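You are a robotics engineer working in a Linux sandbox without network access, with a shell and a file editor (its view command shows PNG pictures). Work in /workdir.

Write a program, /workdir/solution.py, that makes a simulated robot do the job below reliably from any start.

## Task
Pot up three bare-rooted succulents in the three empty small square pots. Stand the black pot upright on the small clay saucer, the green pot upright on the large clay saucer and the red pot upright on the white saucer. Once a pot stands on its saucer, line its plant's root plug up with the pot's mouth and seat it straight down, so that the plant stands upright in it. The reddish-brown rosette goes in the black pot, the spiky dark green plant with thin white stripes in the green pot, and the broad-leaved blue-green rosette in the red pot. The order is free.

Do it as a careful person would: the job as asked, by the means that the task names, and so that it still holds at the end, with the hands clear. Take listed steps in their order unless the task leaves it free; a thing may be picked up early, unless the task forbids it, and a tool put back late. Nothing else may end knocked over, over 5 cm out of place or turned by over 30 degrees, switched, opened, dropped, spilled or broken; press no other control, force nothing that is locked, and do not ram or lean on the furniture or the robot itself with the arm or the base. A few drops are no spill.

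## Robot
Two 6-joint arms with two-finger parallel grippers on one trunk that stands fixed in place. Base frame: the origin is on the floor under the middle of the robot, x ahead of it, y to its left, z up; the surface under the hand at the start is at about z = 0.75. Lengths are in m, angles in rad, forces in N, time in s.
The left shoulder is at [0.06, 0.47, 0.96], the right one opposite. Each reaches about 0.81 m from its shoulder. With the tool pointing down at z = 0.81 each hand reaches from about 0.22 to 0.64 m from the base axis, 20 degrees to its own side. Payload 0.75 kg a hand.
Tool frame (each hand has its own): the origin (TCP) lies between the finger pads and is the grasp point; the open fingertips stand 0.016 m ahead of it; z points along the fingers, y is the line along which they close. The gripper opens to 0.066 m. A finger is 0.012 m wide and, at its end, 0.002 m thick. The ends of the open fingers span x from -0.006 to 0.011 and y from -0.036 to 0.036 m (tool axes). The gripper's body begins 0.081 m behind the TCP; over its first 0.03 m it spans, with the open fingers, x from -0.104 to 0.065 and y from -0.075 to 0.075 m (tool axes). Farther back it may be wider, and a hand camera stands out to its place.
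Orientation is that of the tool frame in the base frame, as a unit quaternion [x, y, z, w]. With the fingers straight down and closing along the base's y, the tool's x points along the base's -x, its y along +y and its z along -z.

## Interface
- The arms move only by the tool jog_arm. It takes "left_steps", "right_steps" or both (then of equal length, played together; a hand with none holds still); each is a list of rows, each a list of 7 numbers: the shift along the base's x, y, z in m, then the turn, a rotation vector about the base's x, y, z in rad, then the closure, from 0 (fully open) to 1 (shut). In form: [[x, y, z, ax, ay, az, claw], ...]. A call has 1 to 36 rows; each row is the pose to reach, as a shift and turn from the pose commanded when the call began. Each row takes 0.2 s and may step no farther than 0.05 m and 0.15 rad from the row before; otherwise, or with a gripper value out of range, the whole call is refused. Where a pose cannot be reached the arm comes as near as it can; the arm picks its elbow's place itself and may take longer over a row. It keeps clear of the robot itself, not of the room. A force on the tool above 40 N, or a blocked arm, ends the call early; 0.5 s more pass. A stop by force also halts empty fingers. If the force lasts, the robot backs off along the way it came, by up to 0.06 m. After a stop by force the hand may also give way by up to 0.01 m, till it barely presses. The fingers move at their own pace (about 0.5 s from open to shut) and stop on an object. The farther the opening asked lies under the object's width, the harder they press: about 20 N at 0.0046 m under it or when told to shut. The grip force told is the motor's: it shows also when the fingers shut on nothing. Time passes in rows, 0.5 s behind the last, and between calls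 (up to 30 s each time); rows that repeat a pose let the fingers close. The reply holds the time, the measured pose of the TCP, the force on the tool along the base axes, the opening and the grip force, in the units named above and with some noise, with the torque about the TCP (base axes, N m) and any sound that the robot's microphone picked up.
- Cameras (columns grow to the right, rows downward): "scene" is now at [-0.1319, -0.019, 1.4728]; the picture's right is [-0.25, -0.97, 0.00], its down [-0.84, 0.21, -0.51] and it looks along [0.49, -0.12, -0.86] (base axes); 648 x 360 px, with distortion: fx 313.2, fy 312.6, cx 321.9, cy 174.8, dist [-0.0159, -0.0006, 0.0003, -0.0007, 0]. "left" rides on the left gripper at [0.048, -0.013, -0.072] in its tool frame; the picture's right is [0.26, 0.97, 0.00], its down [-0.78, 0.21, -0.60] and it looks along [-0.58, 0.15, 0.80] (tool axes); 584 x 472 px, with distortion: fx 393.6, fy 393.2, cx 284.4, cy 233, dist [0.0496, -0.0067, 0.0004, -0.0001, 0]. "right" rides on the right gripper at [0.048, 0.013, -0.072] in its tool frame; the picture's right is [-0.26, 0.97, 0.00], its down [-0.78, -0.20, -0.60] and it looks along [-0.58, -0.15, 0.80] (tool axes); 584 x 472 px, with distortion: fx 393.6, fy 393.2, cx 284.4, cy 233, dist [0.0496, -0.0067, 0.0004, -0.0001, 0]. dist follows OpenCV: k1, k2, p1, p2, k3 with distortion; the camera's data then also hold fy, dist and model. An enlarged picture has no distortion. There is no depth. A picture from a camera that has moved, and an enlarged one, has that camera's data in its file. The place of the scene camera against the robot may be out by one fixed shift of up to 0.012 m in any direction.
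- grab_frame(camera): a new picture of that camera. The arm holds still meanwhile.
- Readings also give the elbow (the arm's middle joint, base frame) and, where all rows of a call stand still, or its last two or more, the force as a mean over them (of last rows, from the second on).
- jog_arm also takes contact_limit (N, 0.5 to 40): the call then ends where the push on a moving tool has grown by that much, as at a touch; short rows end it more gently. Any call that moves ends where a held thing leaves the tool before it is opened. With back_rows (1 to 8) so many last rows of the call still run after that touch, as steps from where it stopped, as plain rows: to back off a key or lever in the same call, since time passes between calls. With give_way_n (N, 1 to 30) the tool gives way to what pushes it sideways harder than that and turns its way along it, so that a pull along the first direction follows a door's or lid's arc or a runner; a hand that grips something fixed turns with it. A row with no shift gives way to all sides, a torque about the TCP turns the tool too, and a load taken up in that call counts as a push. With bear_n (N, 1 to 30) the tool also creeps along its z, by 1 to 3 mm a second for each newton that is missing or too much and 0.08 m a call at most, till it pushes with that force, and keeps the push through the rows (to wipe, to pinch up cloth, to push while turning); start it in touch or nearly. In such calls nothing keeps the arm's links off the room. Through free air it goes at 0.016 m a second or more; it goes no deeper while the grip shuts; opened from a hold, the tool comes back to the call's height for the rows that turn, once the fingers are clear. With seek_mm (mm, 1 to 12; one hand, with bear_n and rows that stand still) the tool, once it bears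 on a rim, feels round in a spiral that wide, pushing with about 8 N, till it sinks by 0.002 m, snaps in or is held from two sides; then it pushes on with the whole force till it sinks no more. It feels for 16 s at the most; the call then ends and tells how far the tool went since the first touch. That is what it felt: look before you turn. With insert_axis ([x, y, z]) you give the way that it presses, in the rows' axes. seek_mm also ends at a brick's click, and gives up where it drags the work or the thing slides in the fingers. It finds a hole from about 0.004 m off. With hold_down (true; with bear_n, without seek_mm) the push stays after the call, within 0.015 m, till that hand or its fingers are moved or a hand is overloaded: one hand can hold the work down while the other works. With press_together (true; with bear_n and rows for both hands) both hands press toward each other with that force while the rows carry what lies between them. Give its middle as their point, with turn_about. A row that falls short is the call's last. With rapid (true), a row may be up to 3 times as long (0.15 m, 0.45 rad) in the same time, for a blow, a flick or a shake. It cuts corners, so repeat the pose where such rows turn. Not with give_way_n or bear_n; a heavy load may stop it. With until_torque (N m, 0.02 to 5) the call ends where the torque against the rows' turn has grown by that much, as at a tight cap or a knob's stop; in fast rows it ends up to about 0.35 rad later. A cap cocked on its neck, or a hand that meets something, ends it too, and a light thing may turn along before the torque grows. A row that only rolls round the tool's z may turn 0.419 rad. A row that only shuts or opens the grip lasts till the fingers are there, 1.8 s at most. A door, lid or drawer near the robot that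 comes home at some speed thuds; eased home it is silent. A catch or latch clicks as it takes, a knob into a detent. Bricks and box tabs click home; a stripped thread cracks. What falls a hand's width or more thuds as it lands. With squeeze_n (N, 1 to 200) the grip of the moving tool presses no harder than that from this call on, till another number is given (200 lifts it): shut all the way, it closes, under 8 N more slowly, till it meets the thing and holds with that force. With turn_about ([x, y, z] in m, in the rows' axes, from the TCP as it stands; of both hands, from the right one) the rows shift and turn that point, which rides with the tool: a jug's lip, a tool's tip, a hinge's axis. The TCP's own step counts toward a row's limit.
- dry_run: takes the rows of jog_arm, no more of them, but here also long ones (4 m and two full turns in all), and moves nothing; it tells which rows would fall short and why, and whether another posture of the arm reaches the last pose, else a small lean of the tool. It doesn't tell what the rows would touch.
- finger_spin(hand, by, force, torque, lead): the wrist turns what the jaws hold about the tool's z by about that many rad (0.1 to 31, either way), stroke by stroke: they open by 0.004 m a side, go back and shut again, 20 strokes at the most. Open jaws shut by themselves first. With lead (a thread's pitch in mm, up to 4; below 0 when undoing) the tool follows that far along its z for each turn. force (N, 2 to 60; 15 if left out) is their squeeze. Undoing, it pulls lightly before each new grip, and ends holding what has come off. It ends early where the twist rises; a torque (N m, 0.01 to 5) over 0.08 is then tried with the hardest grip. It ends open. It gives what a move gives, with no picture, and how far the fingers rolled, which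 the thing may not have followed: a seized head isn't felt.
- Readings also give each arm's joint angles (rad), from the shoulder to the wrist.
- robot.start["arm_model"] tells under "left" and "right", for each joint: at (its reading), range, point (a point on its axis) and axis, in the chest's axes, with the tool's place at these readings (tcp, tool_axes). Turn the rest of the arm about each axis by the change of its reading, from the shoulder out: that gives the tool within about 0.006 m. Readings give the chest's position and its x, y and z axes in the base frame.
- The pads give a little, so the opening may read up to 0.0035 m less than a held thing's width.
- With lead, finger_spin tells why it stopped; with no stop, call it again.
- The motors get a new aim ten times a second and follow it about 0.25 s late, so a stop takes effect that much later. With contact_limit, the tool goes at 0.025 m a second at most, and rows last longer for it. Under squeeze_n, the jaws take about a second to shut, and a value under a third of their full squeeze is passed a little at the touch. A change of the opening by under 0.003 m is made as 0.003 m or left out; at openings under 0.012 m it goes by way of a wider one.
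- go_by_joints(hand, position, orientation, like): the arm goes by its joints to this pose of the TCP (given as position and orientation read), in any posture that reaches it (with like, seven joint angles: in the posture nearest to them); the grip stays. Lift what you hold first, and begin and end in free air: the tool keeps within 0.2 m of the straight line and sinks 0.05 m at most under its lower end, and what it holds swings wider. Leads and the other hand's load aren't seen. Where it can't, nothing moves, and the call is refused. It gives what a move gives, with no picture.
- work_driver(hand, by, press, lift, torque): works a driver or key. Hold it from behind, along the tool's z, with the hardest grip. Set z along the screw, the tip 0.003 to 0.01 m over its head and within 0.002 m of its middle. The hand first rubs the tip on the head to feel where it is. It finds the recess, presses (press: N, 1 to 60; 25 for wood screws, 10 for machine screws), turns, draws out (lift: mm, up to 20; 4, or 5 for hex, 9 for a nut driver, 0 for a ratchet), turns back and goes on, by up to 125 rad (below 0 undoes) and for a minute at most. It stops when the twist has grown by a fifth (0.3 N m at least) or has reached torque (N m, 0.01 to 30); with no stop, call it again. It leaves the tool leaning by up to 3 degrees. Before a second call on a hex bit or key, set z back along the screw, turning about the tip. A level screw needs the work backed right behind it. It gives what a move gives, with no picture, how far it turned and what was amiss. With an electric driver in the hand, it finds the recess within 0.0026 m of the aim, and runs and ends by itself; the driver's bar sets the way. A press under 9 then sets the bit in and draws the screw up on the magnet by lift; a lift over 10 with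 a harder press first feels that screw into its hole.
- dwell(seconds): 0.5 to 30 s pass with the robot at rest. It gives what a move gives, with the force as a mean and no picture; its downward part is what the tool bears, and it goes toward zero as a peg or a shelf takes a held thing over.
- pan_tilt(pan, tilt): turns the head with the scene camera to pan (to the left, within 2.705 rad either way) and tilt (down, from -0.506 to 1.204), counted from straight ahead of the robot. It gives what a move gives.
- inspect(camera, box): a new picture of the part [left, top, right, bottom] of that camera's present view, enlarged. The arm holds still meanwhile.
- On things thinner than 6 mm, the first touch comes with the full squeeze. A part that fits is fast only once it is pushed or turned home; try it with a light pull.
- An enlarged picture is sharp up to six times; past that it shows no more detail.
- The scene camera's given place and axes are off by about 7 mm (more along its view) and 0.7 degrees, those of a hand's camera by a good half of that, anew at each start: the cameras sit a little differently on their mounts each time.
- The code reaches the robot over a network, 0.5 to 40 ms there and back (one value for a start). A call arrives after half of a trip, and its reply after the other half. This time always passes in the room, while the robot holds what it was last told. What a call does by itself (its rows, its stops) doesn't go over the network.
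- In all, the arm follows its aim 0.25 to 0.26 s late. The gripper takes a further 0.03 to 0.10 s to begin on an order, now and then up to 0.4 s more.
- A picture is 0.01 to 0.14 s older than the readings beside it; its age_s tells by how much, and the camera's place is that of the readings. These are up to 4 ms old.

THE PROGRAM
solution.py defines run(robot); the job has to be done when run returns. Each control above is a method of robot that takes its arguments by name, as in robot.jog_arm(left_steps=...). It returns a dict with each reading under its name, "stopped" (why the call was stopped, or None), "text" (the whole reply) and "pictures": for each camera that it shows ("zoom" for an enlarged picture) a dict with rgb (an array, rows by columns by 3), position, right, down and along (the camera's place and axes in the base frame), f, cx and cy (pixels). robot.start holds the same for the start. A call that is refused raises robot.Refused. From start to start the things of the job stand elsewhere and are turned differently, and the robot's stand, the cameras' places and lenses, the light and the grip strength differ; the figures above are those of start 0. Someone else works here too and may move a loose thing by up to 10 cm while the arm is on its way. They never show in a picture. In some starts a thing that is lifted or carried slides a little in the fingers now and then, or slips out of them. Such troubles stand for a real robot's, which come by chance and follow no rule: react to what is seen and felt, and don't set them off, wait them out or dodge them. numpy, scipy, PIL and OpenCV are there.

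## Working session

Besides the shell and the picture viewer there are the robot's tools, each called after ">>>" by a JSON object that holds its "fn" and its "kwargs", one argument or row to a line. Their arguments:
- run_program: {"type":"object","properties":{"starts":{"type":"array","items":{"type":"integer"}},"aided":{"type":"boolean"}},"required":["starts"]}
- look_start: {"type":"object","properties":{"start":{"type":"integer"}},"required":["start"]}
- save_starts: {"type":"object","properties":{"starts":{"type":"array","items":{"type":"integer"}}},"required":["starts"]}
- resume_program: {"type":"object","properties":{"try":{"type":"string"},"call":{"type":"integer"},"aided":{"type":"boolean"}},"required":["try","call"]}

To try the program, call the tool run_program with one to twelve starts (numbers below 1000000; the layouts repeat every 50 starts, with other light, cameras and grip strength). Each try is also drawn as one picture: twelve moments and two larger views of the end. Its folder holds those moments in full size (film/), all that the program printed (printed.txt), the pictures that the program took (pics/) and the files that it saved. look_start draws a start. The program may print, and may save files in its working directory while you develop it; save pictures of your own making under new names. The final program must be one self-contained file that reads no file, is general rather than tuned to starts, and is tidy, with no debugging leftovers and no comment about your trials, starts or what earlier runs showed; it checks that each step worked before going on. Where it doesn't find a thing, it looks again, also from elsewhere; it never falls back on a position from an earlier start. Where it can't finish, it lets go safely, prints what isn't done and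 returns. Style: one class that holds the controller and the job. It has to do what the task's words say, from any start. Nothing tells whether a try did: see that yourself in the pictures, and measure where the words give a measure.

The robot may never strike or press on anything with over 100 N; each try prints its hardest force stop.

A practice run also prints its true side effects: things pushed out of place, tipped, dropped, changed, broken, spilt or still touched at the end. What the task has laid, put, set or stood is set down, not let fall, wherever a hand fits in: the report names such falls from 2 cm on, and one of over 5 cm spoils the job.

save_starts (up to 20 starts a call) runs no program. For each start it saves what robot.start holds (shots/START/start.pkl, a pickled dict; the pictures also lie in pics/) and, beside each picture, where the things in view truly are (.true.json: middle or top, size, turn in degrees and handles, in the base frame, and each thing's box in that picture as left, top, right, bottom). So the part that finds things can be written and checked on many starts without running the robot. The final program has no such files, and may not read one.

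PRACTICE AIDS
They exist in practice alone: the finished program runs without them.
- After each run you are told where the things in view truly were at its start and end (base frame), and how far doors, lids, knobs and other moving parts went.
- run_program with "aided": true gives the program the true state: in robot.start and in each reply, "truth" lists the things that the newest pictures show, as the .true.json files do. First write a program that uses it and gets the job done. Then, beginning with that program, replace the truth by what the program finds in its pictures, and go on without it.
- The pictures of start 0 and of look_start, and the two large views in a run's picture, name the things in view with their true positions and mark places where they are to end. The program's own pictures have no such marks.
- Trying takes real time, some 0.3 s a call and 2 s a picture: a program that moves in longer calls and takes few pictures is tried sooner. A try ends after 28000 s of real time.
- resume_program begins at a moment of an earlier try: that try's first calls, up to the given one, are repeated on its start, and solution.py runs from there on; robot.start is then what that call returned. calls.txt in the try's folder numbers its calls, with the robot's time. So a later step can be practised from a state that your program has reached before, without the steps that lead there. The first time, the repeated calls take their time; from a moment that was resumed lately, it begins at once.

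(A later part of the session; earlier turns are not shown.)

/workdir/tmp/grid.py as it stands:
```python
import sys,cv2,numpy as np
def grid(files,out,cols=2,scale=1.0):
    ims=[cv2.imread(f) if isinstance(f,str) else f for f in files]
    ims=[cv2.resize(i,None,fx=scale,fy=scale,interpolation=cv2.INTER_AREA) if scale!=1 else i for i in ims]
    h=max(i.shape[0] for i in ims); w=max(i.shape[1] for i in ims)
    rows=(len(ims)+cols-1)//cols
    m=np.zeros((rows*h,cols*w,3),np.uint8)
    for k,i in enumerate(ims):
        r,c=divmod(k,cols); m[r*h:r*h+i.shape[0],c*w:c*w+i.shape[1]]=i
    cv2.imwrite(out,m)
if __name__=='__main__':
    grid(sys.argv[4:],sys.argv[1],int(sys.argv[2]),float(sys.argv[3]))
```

```bash
cd /workdir; sed -n 270,396p src/d_class.py; cat src/b2_sets.py; cat dev/x9.py
```

```text
        self.track(view, self.arms[view.camera].fingers)
        near = sorted((self.distance(view, item), k) for k, item in enumerate(self.things)
                      if item.known and item is not but)
        return [self.things[k].name for distance, k in near
                if distance < 0.3 and self.track(view, self.things[k])]

    def watch(self, arm, thing, *others):
        """Look with a hand's camera and insist on seeing one thing.  That and some others may have
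        shifted a little.  Gives the names of all else that was seen."""
        view = self.picture(arm.name)
        followed = thing.held_by and thing.leafy and self.follow(view, thing) >= SURE_MARKS
        for item in others if followed else (thing, *others):
            self.loosen(item.errors, SLIDE if item.held_by else SHIFT)
        seen = self.look(view, but=thing)
        if not (followed or self.track(view, thing, self.doubt(arm, thing))):
            raise Setback(f"the {thing.name} is not where it should be")
        if thing.leafy:
            pose = inverse(self.eye(view)) @ self.pose(thing)
            thing.marks = view.texture, *landmarks(self.surroundings(view, thing), thing, pose)
        return seen

    # --------------------------------------------------------------------------- finding

    def spots(self, view, thing, height):
        """Free places where a view shows a patch of a thing's hue and size at some height,
        clearest first.  Pots and plants also look rougher than the table."""
        pixels = project(view, carry(inverse(self.eye(view)), AREA + height * UP))
        hues = sample(view.colour, pixels) @ HUES
        hues -= np.nanmedian(hues, axis=(0, 1))
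        leeway = (0.05 + 0.2 * abs(thing.hue[0]), 0.07, 0.5) if thing.support else SAUCER_LEEWAY
        patch = np.nan_to_num(np.exp(-0.5 * np.sum(((hues - thing.hue) / leeway) ** 2, axis=-1)))
        radii = np.hypot(*np.mgrid[-40:41, -40:41]) * CELL / thing.radius
        if thing.support:
            grey, radii = np.nan_to_num(hues[..., 2]), radii / 0.8
            rough = ndimage.gaussian_filter(np.abs(grey - ndimage.median_filter(grey, 3)), 2)
            patch *= np.minimum(rough / 0.015, 1)
        disc, ring = radii < 1, (radii > 1) & (radii < 1.5)
        score = cv2.filter2D(patch, -1, disc / disc.sum() - 0.8 * ring / ring.sum(),
                             borderType=cv2.BORDER_CONSTANT)
        peaks = (score == ndimage.maximum_filter(score, 9)) & (score > 0.03)
        taken = [self.pose(other)[:3, 3] for other in self.things
                 if other.known and other.kin != thing.kin]
        return [spot for spot in AREA[peaks][np.argsort(-score[peaks])]
                if all(np.hypot(*(spot - place)[:2]) > 0.035 for place in taken)][:7]

    def ground(self, thing, spot):
        """The point on which a thing rests at a spot: on the floor of a support, or the table."""
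        while thing.support:
            thing = thing.support
            foot = self.pose(thing)[:3, 3]
            if thing.known and np.hypot(*(spot - foot)[:2]) < 0.6 * thing.radius:
                return np.r_[spot[:2], foot[2] + thing.floor]
        return spot

    def guesses(self, view, thing):
        """Where a thing may be, likeliest first: where it was, on its seat, then upright wherever
        a view shows its hue, and, once the work has begun, lying there.  Gives a view of the place,
        some poses there, their uncertainty, and whether the place is a new one."""
        def detail():
            return self.close_up(thing) if view.camera == "scene" else view

        seats = []
        if thing.known:
            pose, near = self.pose(thing), detail()
            yield near, [pose], STEADY, False
            if thing.support:
                yield near, [pose], TOTTERING, False
                seats = [self.seat(thing)[:3, 3]] * thing.support.known
        wide = 0.006 + thing.radius / 5
        for tilt in (0, FALLEN) if thing.support and self.tried else (0,):
            height = carry(stances(thing, np.zeros(3), tilt)[0], thing.middle)[2]
            for spot in seats * (tilt == 0) + self.spots(view, thing, height):
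                poses = stances(thing, self.ground(thing, spot), tilt)
                spread = np.r_[wide, wide, 0.0003, 0.002, 0.002, 0.2 * bool(thing.period)]
                spread[2:] += tilt * np.array([0.002, 0.1, 0.1, 0])
                self.assume(thing, poses[0], spread)
                near = detail()
                yield near, self.likeliest(near, thing, poses, spread), spread, True

    def likeliest(self, view, thing, poses, spread):
        """The few poses at which a thing's outline roughly fits a view best."""
        scene, to_camera = self.surroundings(view, thing), inverse(self.eye(view))
        root = np.kron(np.eye(2), to_camera[:3, :3]) * spread
        scores = [search(scene, thing, to_camera @ pose, root @ root.T, [1])[1] for pose in poses]
        return [poses[k] for k in np.argsort(scores)[::-1][:2 + 3 * thing.leafy]]

    def rate(self, view, thing, pose, spread, new):
        """How well a guess fits a view.  At a new place half of the outline must be in sight, and
        it has to fit clearly better if the thing is to lie there."""
        self.assume(thing, pose, spread)
        result = self.match(view, thing)
        within = self.pose(thing, result.state)[0, 3] < STORES_FRONT
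        shown = result.seen >= max(MIN_SEEN, new * result.points / 2)
        return within * shown * result.fit - 0.12 * (new and lean(pose) > LYING)

    def find(self, view, thing):
        """Settle on the first guess at a thing's pose that is sure, or else on the best."""
        best, least = None, MIN_FIT
        for near, poses, spread, new in self.guesses(view, thing):
            fits = [self.rate(near, thing, pose, spread, new) for pose in poses]
            if max(fits) > least:
                best, least = (near, poses[np.argmax(fits)], spread), max(fits) + 0.05
                if max(fits) > (SURE_FIT if new and not thing.leafy else FAIR_FIT):
                    break
        if best:
            self.assume(thing, *best[1:])
        thing.known = bool(best) and self.track(best[0], thing)

    def look_round(self):
        """Look with the hands' cameras for what the scene camera does not show."""
        for arm in self.arms.values():
            for y in np.multiply(SIDES[arm.name], LOOKOUTS):
                if not all(thing.known for thing in self.things):
                    self.travel(arm, frame([0.3, y, 0.98], pointing(0, -0.25)))
                    view = self.picture(arm.name)
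                    self.look(view)
                    for thing in self.things:
                        if not thing.known:
                            self.find(view, thing)
            self.park(arm)

    def survey(self):
        """Take the arms out of the way and bring all things up to date.  Those just handled, and
        those that the overview does not show where they were, get a closer look."""
        for arm in self.arms.values():
            self.park(arm)
        if self.overview is None:
SQUARE = (0, 90, 180, 270)
POT_GRIPS = [grip_at(yaw, pitch, (0, 0, 40)) for pitch in (0.05, 0.25, 0.45, 0.6) for yaw in SQUARE]
RIGHTING_GRIPS = [grip_at(yaw, pitch, (0, 0, 30)) for pitch in (0.7, 0.85, 1.05) for yaw in SQUARE]
# A plant is held above the height of its pot's rim, so that the plug can go down to the floor of
# the pot.  The open fingers have to pass between the leaves and then meet them squarely.
HOUSELEEK_GRIPS = [grip_at(*row) for row in (
    (0, 0.05, (0, -3.3, 56)), (180, 0.05, (0, 2.6, 56)), (130, 0.05, (0, -1, 56)),
    (310, 0.05, (0, 0.5, 56)), (5, 0.25, (8, -2.7, 56)), (177, 0.25, (-5, 3, 56)),
    (90, 0.25, (-9, -2.1, 56)), (230, 0.25, (9, 0.8, 56)), (310, 0.25, (2, -0.5, 56), 0.1),
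    (135, 0.45, (-9, 2.5, 56), 0.6), (175, 0.45, (-4, 2, 56), 0.6), (300, 0.45, (4, -1, 56), 0.6))]
HAWORTHIA_GRIPS = [grip_at(*row) for row in (
    (225, 0.25, (-9, 1.2, 58), 0.2), (230, 0.45, (-7, 2, 65)), (230, 0.6, (-3, 2.3, 68)),
    (230, 0.75, (3, 2, 68)), (38, 0.45, (-9, -3.3, 66), 0.3), (38, 0.6, (-9, -4, 66), 0.2),
    (90, 0.6, (-9, 2, 66), 0.3), (176, 0.45, (-9, 8.3, 68), 0.3))]
ECHEVERIA_GRIPS = [grip_at(*row) for row in (
    (135, 0.05, (6, -4, 56)), (310, 0.05, (-3, 4.4, 56)), (135, 0.25, (8, -3, 56)),
    (310, 0.25, (4, 4.4, 56)), (15, 0.25, (6, -2, 56), 1), (197, 0.25, (2, 4.5, 56), 1),
    (135, 0.45, (9, -3, 56), 0.6), (310, 0.45, (6, 4, 56), 0.6))]
# Each thing: its name, its tint, its hue, and its shape and floor or its leaves and grips.  The hue
# is by how much log red/green, log green/blue and log brightness differ from the table's.
SETS = [
    (("white saucer", WHITE, (-0.2, -0.16, 1.1), WHITE_SAUCER, 4 * MM),
     ("red pot", RED, (0.9, 0.2, -0.5)),
     ("blue-green rosette", LEAF, (-0.3, 0.06, 0.0), ECHEVERIA, ECHEVERIA_GRIPS)),
    (("large clay saucer", CLAY, (0.16, 0.05, 0.6), LARGE_SAUCER, 8 * MM),
     ("green pot", GREEN, (-0.48, 0.15, -0.7)),
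     ("spiky plant", LEAF, (-0.28, 0.06, -0.15), HAWORTHIA, HAWORTHIA_GRIPS)),
    (("small clay saucer", CLAY, (0.3, 0.15, 0.45), SMALL_SAUCER, 8 * MM),
     ("black pot", BLACK, (-0.1, -0.14, -1.1)),
     ("reddish rosette", RUST, (0.14, 0.19, -0.35), HOUSELEEK, HOUSELEEK_GRIPS)),
]
HUES = np.array([[1, -1, 0], [0, 1, -1], [1 / 3, 1 / 3, 1 / 3]]).T
SAUCER_LEEWAY = (0.25, 0.15, 0.25)
CELL = 4 * MM
AREA = np.moveaxis(np.mgrid[0.2:0.63:CELL, -0.6:0.6:CELL, TABLE:1][..., 0], 0, -1)
JITTER = np.array([1, 1, 1, 2, 2, 2]) * 0.0004
DRIFT = np.array([0.003, 0.005, 0.005, 0.008, 0.008, 0.008])
SHIFT = np.array([0.001, 0.001, 0.0003, 0.005, 0.005, 0.02])
SLIDE = np.array([0.0007, 0.0007, 0.0007, 0.015, 0.015, 0.015])
ASKEW = np.array([0.014, 0.014, 0.018, 0.05, 0.035, 0.035])
SCATTER = np.vstack([np.zeros(6), np.random.default_rng(0).normal(size=(700, 6))])
STEADY = np.array([0.002, 0.002, 0.001, 0.02, 0.02, 0.05])
TOTTERING = np.array([0.006, 0.006, 0.006, 0.15, 0.15, 0.2])
MIN_FIT, FAIR_FIT, SURE_FIT, MIN_SEEN = 0.45, 0.6, 0.7, 20
MIN_MARKS, SURE_MARKS = 14, 40
LYING, FALLEN = 0.8, 1.45
BRIGHT = 5.1
LOOKOUTS = (0.36, 0.12)
SQUEEZE = 20
NARROWEST, WIDEST = 18 * MM, 56 * MM
STORES_FRONT, STORES_TOP = 0.625, 0.85
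DETOUR, TOO_AWKWARD = 2, 9
MOVES = 22


class Setback(Exception):
    """A step did not go as it should."""



class Dropper(Spy):
    """practice only: lets go of one thing on its way, to exercise the recovery"""
    def place(s, p):
        if p.thing is s.victim:
            s.victim = None; arm = p.arm
            goal = s.over(arm, spun(s.seat(p.thing), p.spin), 0.07)
            s.move(arm, shifted(s.tool(arm), 0.04*UP))
            a = s.rng.uniform(0, 6.28); t = s.rng.uniform(0.1, 0.5)*between(s.tool(arm), goal); t[3:] = 0.5*np.array([np.cos(a), np.sin(a), 0])
            s.move(arm, nudge(s.tool(arm), t))
            s.grip(arm, 0.0); s.move(arm, shifted(s.tool(arm), 0.03*UP)); s.grip(arm, 1.0)
            raise Setback('test drop')
        Spy.place(s, p)
def run(robot):
    robot = Tap(robot); p = Dropper(robot)
    p.rng = np.random.default_rng(int(abs(robot.start['left_position'][0])*1e4+abs(robot.start['right_position'][1])*1e4))
    k = int(p.rng.integers(3)); p.jobs = (p.things[3+k], p.things[6+k]); p.victim = p.jobs[int(p.rng.uniform() > 0.25)]; print('victim', p.victim.name)
    try: p.work()
    finally: robot.save()
```

```bash
cd /workdir; ls runs/044_start202 runs/044_start202/pics | head -60; sed -n 48,75p runs/044_start202/calls.txt | cut -c1-400; grep -n "Setback\|Not done" runs/044_start202/printed.txt | cut -c1-300
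```

```text
runs/044_start202:
calls.txt
film
film.png
log.txt
pics
printed.txt
solution.py
tap.pkl
v004.jpg
v005.jpg
v006.jpg
v007.jpg
v008.jpg
v009.jpg
v010.jpg
v011.jpg
v012.jpg
v014.jpg
v015.jpg
v019.jpg
v022.jpg
v024.jpg
v027.jpg
v030.jpg
v032.jpg
v033.jpg
v035.jpg
v042.jpg
v043.jpg
v044.jpg
v046.jpg
v047.jpg
v049.jpg
v051.jpg
v057.jpg
v058.jpg
v059.jpg
v061.jpg
v062.jpg
v065.jpg
v067.jpg
v072.jpg
v076.jpg
v077.jpg
v078.jpg
v079.jpg
v080.jpg
v081.jpg
v082.jpg
v083.jpg
v084.jpg
v085.jpg
v087.jpg
v089.jpg
v092.jpg
v094.jpg

runs/044_start202/pics:
000_left.json
48 71.6 s jog_arm
49 71.6 s grab_frame
50 74.1 s jog_arm
51 74.1 s grab_frame
52 77.5 s jog_arm
53 79.2 s jog_arm
54 80.5 s jog_arm
55 82.7 s jog_arm
56 86.9 s jog_arm
57 86.9 s grab_frame
58 87.2 s inspect
59 87.7 s inspect
60 92.6 s jog_arm
61 92.6 s inspect
62 92.8 s grab_frame
63 96.1 s jog_arm
64 97.6 s jog_arm
65 97.6 s grab_frame
66 100.1 s jog_arm
67 100.1 s grab_frame
68 103.6 s jog_arm
69 105.3 s jog_arm
70 107.0 s jog_arm
71 108.6 s jog_arm
72 108.6 s grab_frame
73 110.6 s jog_arm
74 112.8 s jog_arm
75 117.0 s jog_arm
3:Setback: the right arm was stopped: stopped in row 6 (right hand): the force on the tool passed its limit at 40 N (the readings are from after the stop); the commanded pose is now the measured one
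4:Setback: the blue-green rosette is not where it should be
5:Not done: the blue-green rosette does not stand in the red pot
```

```bash
cd /workdir; python3 tmp/grid.py tmp/g.png 3 1 runs/044_start202/v046.jpg runs/044_start202/v051.jpg runs/044_start202/v067.jpg runs/044_start202/v072.jpg runs/044_start202/v076.jpg runs/044_start202/v057.jpg; ls runs/044_start202/film; cat dev/hooks.py
```

```text
00_0s.png
01_8s.png
02_30s.png
03_43s.png
04_63s.png
05_68s.png
06_87s.png
07_93s.png
08_111s.png
09_117s.png
10_152s.png
11_172s.png


import pickle
TRUE = {'small clay saucer': 'plant saucer', 'large clay saucer': 'clay saucer', 'white saucer': 'white saucer', 'black pot': 'red houseleek nursery pot',
        'green pot': 'zebra haworthia nursery pot', 'red pot': 'blue echeveria nursery pot', 'reddish rosette': 'red houseleek', 'spiky plant': 'zebra haworthia', 'blue-green rosette': 'blue echeveria'}
OFF = {'red houseleek': (-.0015, .0015), 'zebra haworthia': (-.002, .0006), 'blue echeveria': (-.0024, .0043)}
def true_pose(t):
    R = turn(np.radians(t['yaw'])*UP)
    return frame(np.r_[t['centre'][:2], t['foot_top_z'][0]] + R @ [*OFF.get(t['name'], (0, 0)), 0], R)
class Tap:
    """records every call and reply"""
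    def __init__(s, robot):
        s.robot, s.start, s.Refused, s.calls, s.truth = robot, robot.start, robot.Refused, [], {}
        s.note(robot.start)
    def note(s, r):
        for t in r.get('truth', []):
            if 'centre' in t and t['name'] in TRUE.values(): s.truth[t['name']] = dict(t, call=len(s.calls))
    def __getattr__(s, name):
        def call(**kw):
            r = getattr(s.robot, name)(**kw); s.note(r); q = dict(r)
            if q.get('pictures'): q['pictures'] = {k: dict(p, rgb=cv2.imencode('.png', p['rgb'])[1]) for k, p in q['pictures'].items()}
            s.calls.append((name, kw, q))
            if r.get('stopped'): print('   STOP', len(s.calls), r['stopped'][:90])
            return r
        return call
    def save(s): pickle.dump((dict(s.start), s.calls), open('tap.pkl', 'wb'))
np.set_printoptions(precision=1, suppress=True, linewidth=200)
def mmdeg(t): return np.r_[t[:3]*1e3, np.degrees(t[3:])]


class Spy(Potter):
    """logs the estimate against the truth, and draws what was matched"""
    def __init__(s, robot):
        s.log = open('log.txt', 'w'); s.shots = {}; s.notes = []; Potter.__init__(s, robot)
    def say(s, *a): print(len(s.robot.calls), *a, file=s.log, flush=True)
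    def err(s, t, state=None):
        tr = s.robot.truth.get(TRUE.get(t.name))
        if not tr: return ''
        T = true_pose(tr); P = s.pose(t, state); e = P[:3, 3] - T[:3, 3]
        return '[%.1f %.1f %.1f|%.0f|t%.0f/%d]' % (*(e*1e3), np.degrees(wrap(heading(P)-heading(T), t.period)) if t.period else 0, np.degrees(lean(P)), tr['tilt'])
    def picture(s, camera, box=None):
        v = Potter.picture(s, camera, box); v.call = len(s.robot.calls)
        v.im = np.uint8(255*((np.exp(np.nan_to_num(v.colour[..., ::-1], nan=3))-12).clip(0, 255)/255)**.7).copy(); v.n = 0; return v
    def match(s, v, t, *d):
        r = Potter.match(s, v, t, *d)
        if r.seen:
            s.say('   ', v.camera, v.call, t.name + '?'*len(d), r.seen, '%.2f' % r.fit, s.err(t, r.state))
            T = inverse(s.eye(v, r.state)) @ s.pose(t, r.state); sc = s.surroundings(v, t); pts = outline(sc, t, T)[0]; c = (0, 255, 255) if r.fit >= MIN_FIT else (255, 0, 255)
            for u in project(v, carry(T, pts)): cv2.circle(v.im, tuple(np.int32(u.clip(-999, 9999)*16)), 12, c, -1, cv2.LINE_AA, 4)
            v.n += 1; cv2.putText(v.im, '%d %s %d %.2f' % (v.call, t.name, r.seen, r.fit), (4, 14*v.n), 0, .45, c); cv2.imwrite('v%03d.jpg' % v.call, v.im)
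        return r
    def move(s, arm, goal, step=0.028):
        d = between(s.tool(arm), goal)
        try: Potter.move(s, arm, goal, step)
        finally: s.say('  move', arm.name, mmdeg(d)[:3], 'err', mmdeg(between(goal, s.tool(arm))), 'w %.1f' % (arm.opening*1e3))
    def grip(s, arm, claw):
        Potter.grip(s, arm, claw); s.say('GRIP', claw, '%.1f' % (arm.opening*1e3))
    def tell(s, tag, p):
        s.say(tag, p.thing.name, p.arm.name, 'cost %.2f' % p.cost, 'side %.0f pitch %.2f' % (np.degrees(heading(p.grip)) % 360, np.pi-lean(p.grip)), 'rel yaw %.0f' % np.degrees(wrap(heading(s.pose(p.thing) @ p.grip)-bearing(p.arm.links, s.pose(p.thing)))), s.robot.truth.get(TRUE[p.thing.name]))
    def back_out(s, p): s.tell('BACKOUT', p); Potter.back_out(s, p)
    def release(s, arm, site):
        t = arm.load; s.say('RELEASE', s.robot.truth.get(TRUE[t.name]), 'estdrop %.1f tips %.1f' % ((s.pose(t)[2, 3]-site[2, 3])*1e3, (carry(s.tool(arm), finger_parts(arm.opening))[..., 2].min()-site[2, 3])*1e3-54.5)); Potter.release(s, arm, site)
    def pick(s, p): s.tell('PICK', p); Potter.pick(s, p)
    def place(s, p): s.tell('PLACE', p); Potter.place(s, p); s.tell('PLACED', p)
    def survey(s, *a):
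        s.say('SURVEY'); Potter.survey(s, *a); s.say('FOUND', *[t.name + (s.err(t) if t.known else ' MISSING') for t in s.things])
```

View /workdir/tmp/g.png

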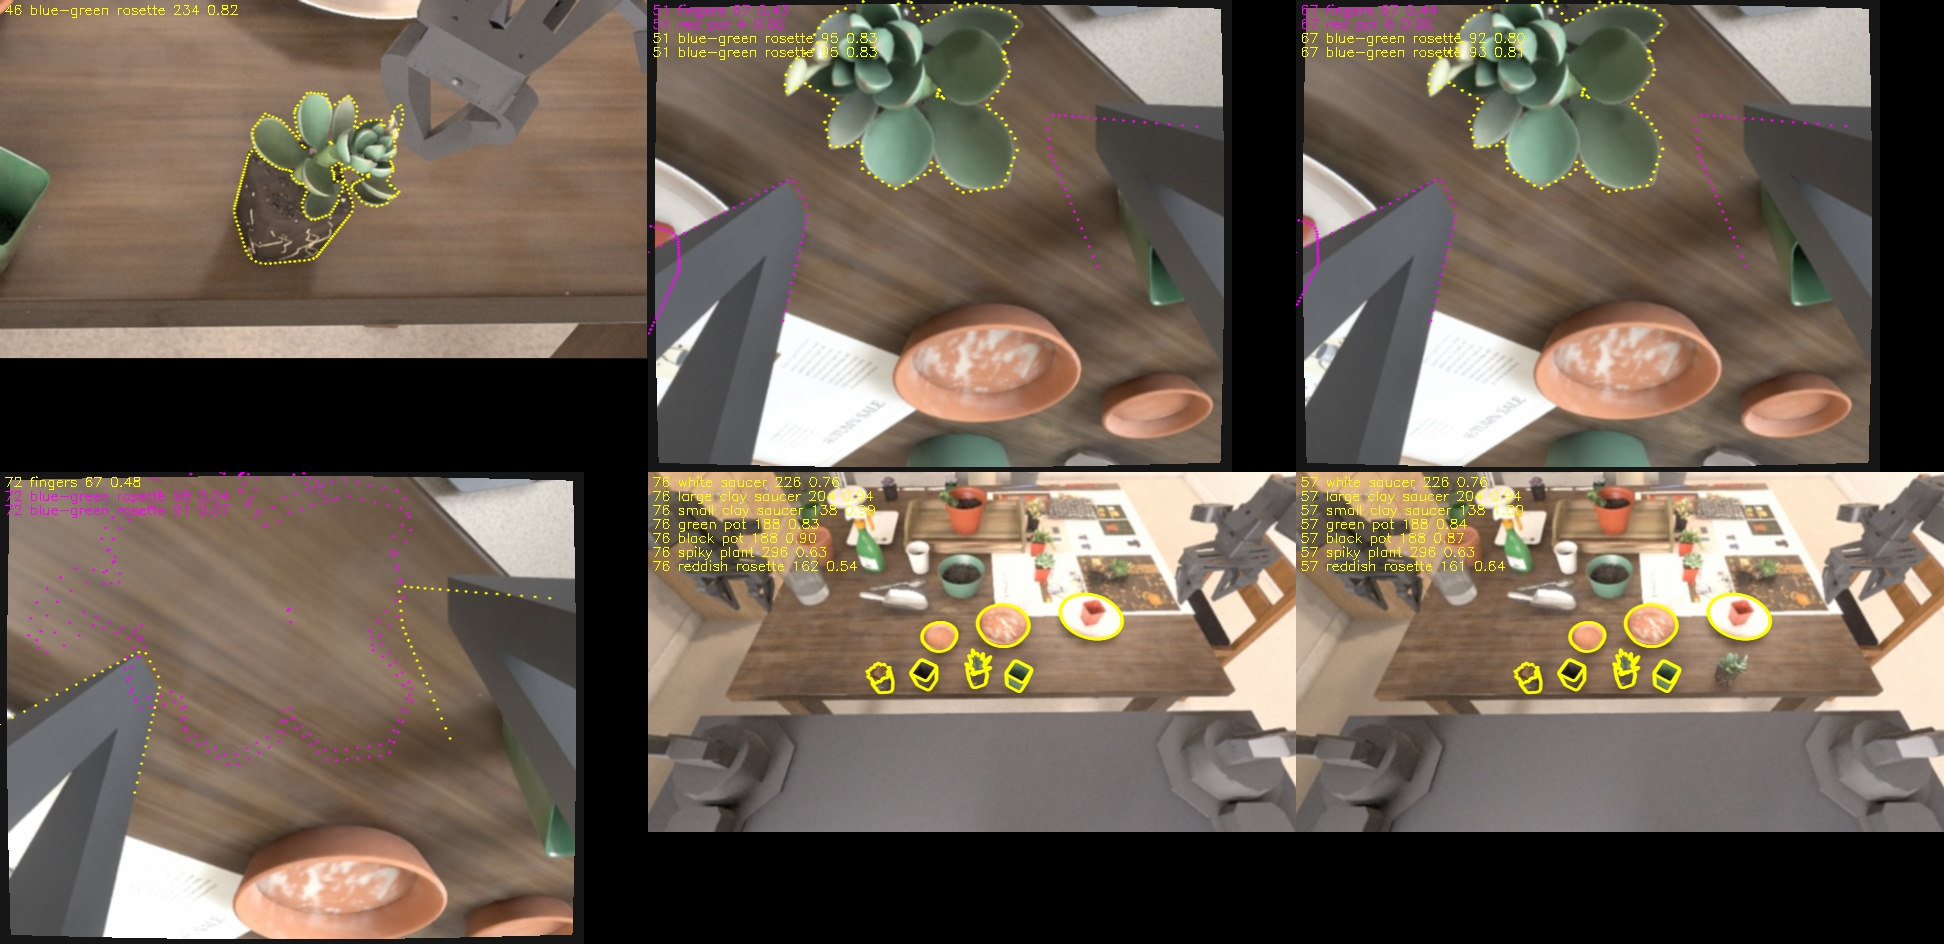

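```bash
cd /workdir; python3 dev/lg.py 044_start202 0 42 vm | cut -c1-230; python3 tmp/grid.py tmp/g.png 3 1 runs/044_start202/v0{15,19,22,24,27,30}.jpg
```

```text
0 SURVEY
1 L [-23.9 428. 44.9] err [-0.8 -1.2 -2.8 -0.1 0.5 0.2] w 66.0
4 s: wS 226 0.92 [-2.1 -0.9 0|0]; wS 226 0.92 [-2.1 -0.9 0|0]
5 s: lS 205 1.00 [-0.3 0.9 -0.1|0]; lS 205 1.00 [-0.3 0.9 -0.1|0]
6 s: sS 138 1.00 [-0.3 2.0 0.0|0]; sS 138 1.00 [-0.3 2.0 0.0|0]
7 s: rP 188 0.82 [3.6 -2.2 0.1|-0]; rP 188 0.82 [3.4 -2.4 0.1|-0]; rP 188 0.82 [3.4 -2.4 0.1|-0]
8 s: gP 188 0.93 [4.7 -2.5 0.1|0]; gP 188 0.93 [4.7 -2.4 0.1|0]; gP 188 0.93 [4.7 -2.4 0.1|0]
9 s: bP 188 0.80 [5.6 -1.0 0.0|-0]; bP 188 0.80 [5.8 -1.0 0.0|-0]; bP 188 0.80 [5.8 -1.0 0.0|-0]
10 s: ECH 251 0.80 [6.4 -1.5 0|-1]; ECH 251 0.80 [6.8 -1.7 0|-1]; ECH 251 0.43 [5.3 -2.3 0|87]; ECH 252 0.81 [7.1 -2.1 0|-1]; ECH 249 0.44 [5.2 -2.8 0|88]; ECH 252 0.81 [7.1 -2.1 0|-1]
11 s: HAW 304 0.92 [9.7 -0.4 0|-0]; HAW 303 0.91 [9.8 -0.6 0|-0]; HAW 294 0.29 [11.9 -3.3 0|-58]; HAW 280 0.51 [8.3 0.2 0|92]; HAW 312 0.52 [7.5 -1.4 0|169]; HAW 304 0.92 [9.7 -0.4 0|-0]
12 s: HOU 170 0.66 [9.1 0.3 0|-1]; HOU 170 0.65 [8.9 0.5 0|-0]; HOU 178 0.49 [5.5 -0.4 0.0|-136]; HOU 179 0.49 [5.5 -0.5 0.0|-136]; HOU 181 0.60 [9.2 1.8 0|89]; HOU 170 0.66 [9.1 0.3 0|-1]
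12 FOUND wS[9.6 -1.3 0.0|0] lS[9.2 -0.7 -0.2|0] sS[9.1 -0.1 0.0|0] rP[9.4 -2.2 0.1|-1] gP[9.1 -1.7 0.1|0] bP[9.0 -0.5 0.0|-0] ECH[8.4 -2.1 0|-1] HAW[10 -0.3 0|-0] HOU[9.1 0.3 0|-1]
12 PICK rP right cost 0.21 side 0 pitch 0.05 rel yaw 6 [0.333, -0.41, 0.779] yaw 18.0 tilt 0 foot 0.75
13 R [-117.7 -54.9 -188.9] err [0.9 0.2 -1.8 -0.1 0.4 -0.1] w 66.0
14 s: rP 156 0.88 [9.2 -1.8 0.2|-0]
15 r: F 67 0.53 ; ECH 16 0.75 [10.8 -4.1 -0.1|-1]; rP 170 0.83 [-3.0 -3.0 0.4|-1]; rP? 170 0.83 [-3.3 -2.5 1.0|-0]
16 R [13.3 16.3 -19.9] err [-2.8 -0.7 -1.7 -0. 0.4 -0.1] w 66.0
17 R [2.8 0.7 1.7] err [0.9 0.3 1.4 0.1 -0.3 0.2] w 66.0
18 R [-0.9 -0.3 -1.4] err [-0.6 -0.3 -0.9 -0. 0.2 0.1] w 66.0
19 r: F 67 0.43 ; wS 193 0.86 [-4.0 -4.7 0|0]; rP 192 0.85 [-4.2 -2.6 0.6|-1]; rP? 192 0.85 [-4.9 -2.9 0.6|-0]
20 R [-0. -0.2 -7.6] err [1.6 0.4 1.3 0. -0.3 0.2] w 66.0
21 R [-1.6 -0.4 -1.3] err [-0.4 -0.1 -0.4 0. -0.2 -0.3] w 66.0
22 r: F 67 0.42 ; wS 190 0.88 [-3.9 -4.7 -0.1|0]; rP 192 0.85 [-4.7 -2.5 0.8|-1]; rP? 192 0.85 [-4.8 -2.6 0.8|-1]
23 R [0.9 0.5 -21.2] err [-0.5 0.1 -0.7 0.1 0. -0.2] w 66.0
24 r: F 67 0.39 ; wS 131 0.89 [-4.0 -4.6 -0.1|0]; rP 179 0.86 [-5.2 -2.5 0.9|-1]; rP? 179 0.85 [-5.2 -2.6 0.9|-1]
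25 GRIP 1.0 48.3
26 R [0. 0. 15.] err [-0.5 0.1 0.5 -0.2 0.1 -0.1] w 48.3
27 r: F 26 0.41 ; wS 152 0.92 [-3.8 -4.5 -0.1|0]; rP 145 0.86 [-3.7 -1.9 0.6|1]; rP? 145 0.86 [-3.6 -1.8 0.6|1]
27 PLACE rP right cost 0.21 side 0 pitch 0.05 rel yaw 4 [0.329, -0.404, 0.794] yaw 17.0 tilt 0 foot 0.765
28 R [0. 0. 20.] err [-0.1 0.1 -0.2 -0. 0.1 -0.1] w 48.3
29 R [202.9 -9.1 7.5] err [-1.5 -0.5 -2.4 -0.2 0.5 0.3] w 48.3
30 r: F 30 0.60 ; wS 6 0.00 [-4.1 -4.5 -0.1|0]; rP 145 0.69 [-1.3 -5.4 -10.4|0]; rP? 145 0.68 [-1.2 -5.4 -10.4|-0]
31 R [-12. 58.6 -7.5] err [2.1 -0.3 0.3 0.1 -0.1 0. ] w 48.3
32 r: F 30 0.66 ; wS 46 0.65 [-3.9 -4.8 -0.2|0]; rP 143 0.68 [-0.1 -8.2 -8.4|0]; rP? 143 0.69 [-0.1 -8.1 -8.4|0]
33 s: wS 194 0.90 [-4.1 -5.4 -0.2|0]; rP 97 0.93 [0 -10.2 -6.6|-0|t1/0]
34 R [-3.9 3.9 -12.2] err [-0.7 -0.3 -0.7 -0.1 0. 0. ] w 48.3
35 r: F 30 0.77 ; wS 39 0.69 [-6.3 -7.0 -0.2|0]; rP 144 0.56 [-1.0 -10.5 -6.6|0|t0/1]; rP? 144 0.58 [-0.4 -10.2 -6.9|0|t1/1]
36 R [0.8 0.6 -14.6] err [0.1 0.5 0.5 0.1 -0.2 0.1] w 48.3
37 R [-0.1 -0.5 -6.5] err [-1. 0.1 -1. -0. 0.2 0.1] w 48.3
37 RELEASE [0.514, -0.348, 0.788] yaw 14.0 tilt 1 foot 0.758
38 GRIP 0 66.0
39 R [-1.2 -0.6 37.5] err [0.2 -1.2 1.1 -0.4 -0.4 0. ] w 66.0
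39 PLACED rP right cost 0.21 side 0 pitch 0.05 rel yaw 1 [0.511, -0.349, 0.783] yaw 15.0 tilt 0 foot 0.754
39 SURVEY
40 R [0. 0. 10.] err [-0. 0.1 0.2 -0. 0.1 -0. ] w 66.0
41 R [-181.7 -73.5 174.3] err [1.9 0.7 1.8 0.1 -0.6 -0. ] w 66.0
```

View /workdir/tmp/g.png

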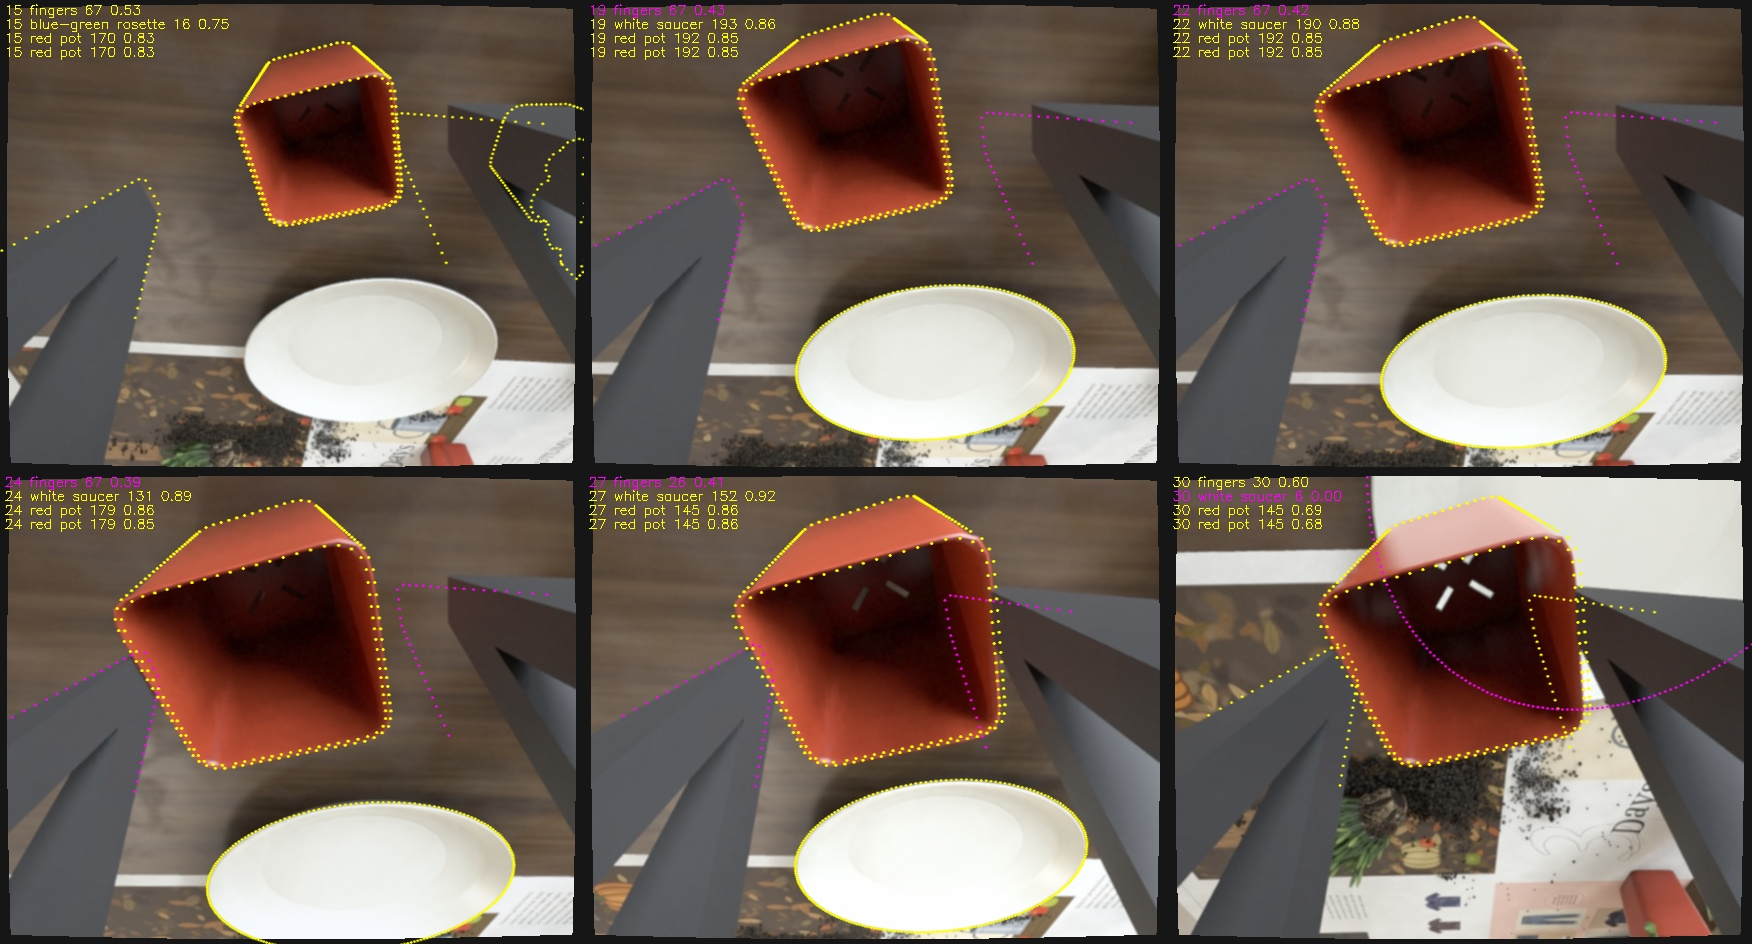

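```bash
cd /workdir; cat src/c_vision.py; cat src/b_shapes.py | head -90
```

```text
# ---------------------------------------------------------------------------- pictures

def prepare(camera, picture):
    """A picture as an undistorted view: its log colours, with NaN for what is not seen, and its
    fine texture free of shading."""
    matrix = np.array([[picture["f"], 0, picture["cx"]],
                       [0, picture.get("fy", picture["f"]), picture["cy"]], [0, 0, 1]])
    colour = np.log(cv2.GaussianBlur(picture["rgb"].astype(np.float32), (0, 0), 0.8) + 12)
    distortion = np.asarray(picture.get("dist", np.zeros(5)), float)
    source, _ = cv2.initUndistortRectifyMap(matrix, distortion, None, matrix,
                                            colour.shape[1::-1], cv2.CV_32FC2)
    axes = np.column_stack([picture["right"], picture["down"], picture["along"]])
    colour = sample(colour, source)
    grey = np.nan_to_num(colour.mean(axis=2), nan=4)
    texture = np.uint8(np.clip(128 + 250 * (grey - cv2.GaussianBlur(grey, (0, 0), 6)), 0, 255))
    return SimpleNamespace(camera=camera, matrix=matrix, colour=colour, texture=texture,
                           pose=frame(picture["position"], Rotation.from_matrix(axes).as_matrix()))


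def sample(image, pixels):
    """The image's values at any array of pixel positions."""
    flat = pixels.reshape(-1, 2).astype(np.float32)
    rows = np.resize(flat, (len(flat) // 1024 + 1, 1024, 2))
    values = cv2.remap(image, rows, None, cv2.INTER_LINEAR, borderValue=(np.nan,) * 3)
    return values.reshape(-1, *image.shape[2:])[:len(flat)].reshape(
        *pixels.shape[:-1], *image.shape[2:])


def project(view, points):
    """The pixels of points given in the camera's frame."""
    return points @ view.matrix[:2].T / np.maximum(points[..., 2:], 0.01)


def paint(image, view, parts, value=1):
    """Fill the convex parts, given in the camera's frame, in an image."""
    for pixels in project(view, parts[parts[..., 2].max(axis=1) > 0.02]):
        cv2.fillConvexPoly(image, cv2.convexHull(np.int32(pixels * 16)), value, shift=4)


def outline(view, thing, pose, spacing=2.5 * MM):
    """Points of a thing, in its own frame, that lie on its outline when it stands at this pose
    in the camera's frame; with the inward step of 1 mm in pixels, and the tint of each."""
    mask = np.zeros(view.colour.shape[:2], np.float32)
    found = []
    for tint, parts in thing.layers:
        placed = carry(pose, parts)
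        paint(mask, view, placed)
        pixels = project(view, placed).astype(np.float32)
        hulls = [cv2.convexHull(part, returnPoints=False).ravel() + k * len(part)
                 for k, part in enumerate(pixels)]
        first, second = np.concatenate(hulls), np.concatenate([np.roll(h, -1) for h in hulls])
        corners, pixels = parts.reshape(-1, 3), pixels.reshape(-1, 2)
        sides = corners[second] - corners[first]
        ends = np.r_[0, np.cumsum(np.linalg.norm(sides, axis=1))]
        way = np.interp(np.arange(spacing / 2, ends[-1], spacing), ends, np.arange(len(ends)))
        side = way.astype(int)
        points = corners[first[side]] + sides[side] * (way - side)[:, None]
        along = (pixels[second] - pixels[first])[side]
        seen = carry(pose, points)
        scale = view.matrix[0, 0] * MM / np.maximum(seen[:, 2:], 0.02)
        inward = along[:, ::-1] * [-1, 1] / (np.linalg.norm(along, axis=1)[:, None] + 1e-9)
        beside = project(view, seen) - inward * np.maximum(1.2 * scale, 2)
        keep = ~(sample(mask, beside) > 0.5) & (points[:, 2] > view.hidden_below)
        behind = np.nan_to_num(sample(view.backdrop, beside)) * bool(thing.support or thing.held_by)
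        tints = np.where(behind.any(axis=1)[:, None] & (tint is not SHADE), -behind, tint)
        found.append((points[keep], (inward * scale)[keep], tints[keep]))
    return [np.concatenate(column) for column in zip(*found)]


def contrast(colour, pixels, inward, tints, gap):
    """How much more of the tint there is inside than outside, gap mm to either side."""
    step = inward * np.maximum(gap, 1 / np.linalg.norm(inward, axis=-1, keepdims=True))
    return ((sample(colour, pixels + step) - sample(colour, pixels - step)) * tints).sum(axis=-1)


def find_edges(colour, pixels, inward, tints, reach):
    """For each outline point, the mm inward to the clearest edge within reach, and its contrast."""
    offsets = np.linspace(-reach, reach, 25)
    lines = pixels + offsets[:, None, None] * inward
    profile = np.mean([contrast(colour, lines + k * inward[:, ::-1] * [-1, 1], inward, tints, 0.6)
                       for k in (-0.7, 0, 0.7)], axis=0)
    hidden = np.isnan(profile[8:17]).any(axis=0)
    profile = np.nan_to_num(profile)
    best = np.argmax(profile * np.exp(-0.5 * (offsets[:, None] / reach) ** 2), axis=0).clip(1, 23)
    before, peak, after = (profile[best + k, np.arange(len(best))] for k in (-1, 0, 1))
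    fine = np.clip((after - before) / np.maximum(2 * (2 * peak - before - after), 1e-6), -1, 1)
    return offsets[best] + fine * reach / 12, np.where(hidden, np.nan, peak)


def search(view, thing, pose, spread, widths=(1.2, 0.5, 0.2)):
    """Try ever closer scatters of poses round a thing's pose, as far as that is uncertain.  Gives
    the one at which its outline fits best, and how well.  All is in the camera's frame."""
    variances, axes = np.linalg.eigh(spread)
    root, best, score, found = axes * np.sqrt(np.abs(variances)), np.zeros(6), -np.inf, pose
    for width in widths:
        points, inward, tints = outline(view, thing, found, 4 * MM)
        if not len(points):
            break
        draws = best + width * SCATTER
        twists, lever = ((draws - best) @ root.T)[:, None], points @ found[:3, :3].T
        moves = twists[..., :3] + np.cross(twists[..., 3:], lever)
        pixels = project(view, found[:3, 3] + lever + moves)
        gap = max(1.0, 0.3 * np.std(moves[..., :2]) / MM)
        values = contrast(view.colour, pixels, inward, tints, gap).clip(-0.5, 1)
        scores = np.nansum(values, axis=1) / (np.isfinite(values).sum(axis=1) + 15)
        scores -= 0.008 * np.sum(draws ** 2, axis=1)
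        score, best = scores.max(), draws[scores.argmax()]
        found = nudge(pose, root @ best)
    return found, score


def landmarks(view, thing, pose):
    """The corners in the texture of a thing at this pose in the camera's frame: their pixels,
    and the points of the thing that they show."""
    parts = [part for _, layer in thing.layers for part in carry(pose, layer)]
    mask = np.zeros(view.colour.shape[:2], np.uint8)
    for part in parts:
        paint(mask, view, part[None])
    mask = cv2.erode(mask * np.isfinite(view.colour[..., 0]), np.ones((9, 9), np.uint8))
    corners = cv2.goodFeaturesToTrack(view.texture, 250, 0.01, 7, mask=mask, blockSize=5)
    pixels = np.zeros((0, 2), np.float32) if corners is None else corners[:, 0]
    rays = np.c_[pixels, np.ones(len(pixels))] @ np.linalg.inv(view.matrix).T
    depth = np.full(len(rays), np.inf)
    for part in parts:
        planes = ConvexHull(part).equations
        slopes = rays @ planes[:, :3].T
        enters = np.where(slopes < 0, -planes[:, 3] / slopes, 0).max(axis=1)
        leaves = np.where(slopes > 0, -planes[:, 3] / slopes, np.inf).min(axis=1)
        depth = np.where(enters < leaves, np.minimum(depth, enters), depth)
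    hit = np.isfinite(depth)
    return pixels[hit], carry(inverse(pose), rays[hit] * depth[hit, None])


def consensus(view, points, pixels, tolerance):
    """The pose that brings most of a thing's points to their pixels, and how many."""
    if len(points) >= MIN_MARKS:
        pixels = pixels.astype(float)
        solved, axis, shift, agree = cv2.solvePnPRansac(
            points, pixels, view.matrix, None, iterationsCount=3000, reprojectionError=tolerance,
            confidence=0.9999, flags=cv2.SOLVEPNP_AP3P)
        if solved:
            axis, shift = cv2.solvePnPRefineLM(points[agree], pixels[agree], view.matrix, None,
                                               axis, shift)
            return frame(shift.ravel(), turn(axis.ravel())), len(agree)
    return np.eye(4), 0


def flow(view, before, pixels, points, half=8, reach=80):
    """A thing's pose in the camera's frame by its landmarks in an earlier texture, and how many
    of them agree on it."""
    old, new = (np.pad(image, half + reach, constant_values=128)
                for image in (before, view.texture))
    size, found = 2 * half + 1, []
    for x, y in pixels.astype(int):
        scores = cv2.matchTemplate(new[y:, x:][:size + 2 * reach, :size + 2 * reach],
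                                   old[y + reach:, x + reach:][:size, :size], cv2.TM_CCOEFF_NORMED)
        found.append(np.add(cv2.minMaxLoc(scores)[3], (x - reach, y - reach)))
    pose, count = consensus(view, points, np.array(found), 4)
    for _ in range(2 * bool(count)):
        guess = np.float32(project(view, carry(pose, points)))
        found = cv2.calcOpticalFlowPyrLK(before, view.texture, pixels, guess, winSize=(13, 13),
                                         maxLevel=0, flags=cv2.OPTFLOW_USE_INITIAL_FLOW)[0]
        pose, count = consensus(view, points, found, 2)
    return pose, count
# ------------------------------------------------------------------------------ shapes

def circle(radius, height):
    angle = np.linspace(0, 2 * np.pi, 48, endpoint=False)
    return np.c_[radius * np.cos(angle), radius * np.sin(angle), np.full(48, height)]


def square(half, corner, height):
    """A level square with rounded corners."""
    angle = np.linspace(0, np.pi / 2, 4)
    arc = np.c_[np.c_[np.cos(angle), np.sin(angle)] * corner + half - corner, np.full(4, height)]
    return np.vstack([arc @ turn(k * np.pi / 2 * UP).T for k in range(4)])


def solid(*rings):
    """One convex part through the given rings of points."""
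    return np.vstack(rings)[None] * MM


def finger_parts(opening):
    """The two wedge-shaped fingers, in the tool frame."""
    wedge = np.array([[5, 0, 16], [5, 1.3, 16], [19, 0, -55], [20, 29.8, -55]]) * MM
    wedge = np.vstack([wedge, wedge * [-1, 1, 1]]) + [0, opening / 2, 0]
    return np.array([wedge, wedge * [1, -1, 1]])


def block(xs, ys, zs):
    return np.array(list(product(xs, ys, zs))) * MM


def gap(parts, points):
    """About the least distance of some points from convex parts; negative inside of one."""
    planes = [ConvexHull(part).equations for part in parts]
    return min((points @ plane[:, :3].T + plane[:, 3]).max(axis=1).min() for plane in planes)


def grip_at(yaw, pitch, tips, cost=0.0):
    """A pose of the tool in a thing's frame, and its cost.  The tool is turned by yaw degrees and
    leant by pitch; the fingertips lie ahead of, to the left of and above the thing's foot."""
    pose = backed(frame(np.multiply(tips, MM), pointing(0, pitch)), FINGERTIP)
    return spun(np.eye(4), np.radians(yaw)) @ pose, cost + pitch ** 2


def stances(thing, spot, tilt):
    """The poses in which a thing may rest at this tilt, with its middle over a spot."""
    yaws = np.arange(0, 2 * np.pi if tilt else thing.period or 0.1, np.pi / 8)
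    rolls = np.arange(0, thing.period if tilt else 0.1, np.pi / 4 if thing.leafy else np.pi / 2)
    turns = [turn(yaw * UP) @ turn([0, tilt, 0]) @ turn(roll * UP)
             for yaw, roll in product(yaws, rolls)]
    return [frame(spot - [*axes[:2] @ thing.middle, (thing.points @ axes[2]).min()], axes)
            for axes in turns]


OPEN = 66 * MM
FINGERTIP = 16 * MM
PALM = np.array([block((-32, 32), (-75, 75), (-115, -81)),
                 block((-20, 20), (-63, 63), (-81, -55)),
                 block((32, 65), (-27, 27), (-95, -68)),
                 block((-104, -32), (-25, 25), (-130, -81)),
                 block((-35, 35), (-35, 35), (-230, -115))])
POT_HEIGHT = 57.5 * MM
POT_FLOOR = 3 * MM
PLUG_HEIGHT = 45.5 * MM
POT = solid(square(20.6, 6.6, 0), square(25.5, 7.1, 57.5))
MOUTH = solid(square(24.3, 6, 57.5))
PLUG = solid(square(19, 8, 0), square(21.9, 8, 45.5))
SMALL_SAUCER = solid(circle(43.3, 0), circle(50.2, 18.4), circle(48.9, 20))
LARGE_SAUCER = solid(circle(65.2, 0), circle(75.1, 25.8), circle(74.3, 28))
WHITE_SAUCER = solid(circle(55, 0), circle(90, 18.3))

# Weights on log red, green and blue; their sum rises by about 1 from the table to the thing.
BLACK = np.array([-6.5, -3.5, 7.5])
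GREEN = np.array([-4.0, 6.3, -1.8])
RED = np.array([3.0, -2.8, 0.5])
CLAY = np.array([4.0, -3.7, 1.3])
WHITE = np.array([0.3, 0.8, 0.7])
RUST = np.array([6.0, -1.0, -4.5])
LEAF = np.array([-4.5, 5.2, 0.5])
SOIL = np.array([-9.0, 4.5, 2.0])
GREY = np.array([-1.6, -4.5, 4.8])
SHADE = np.array([-1.3, -0.4, -0.2])
```

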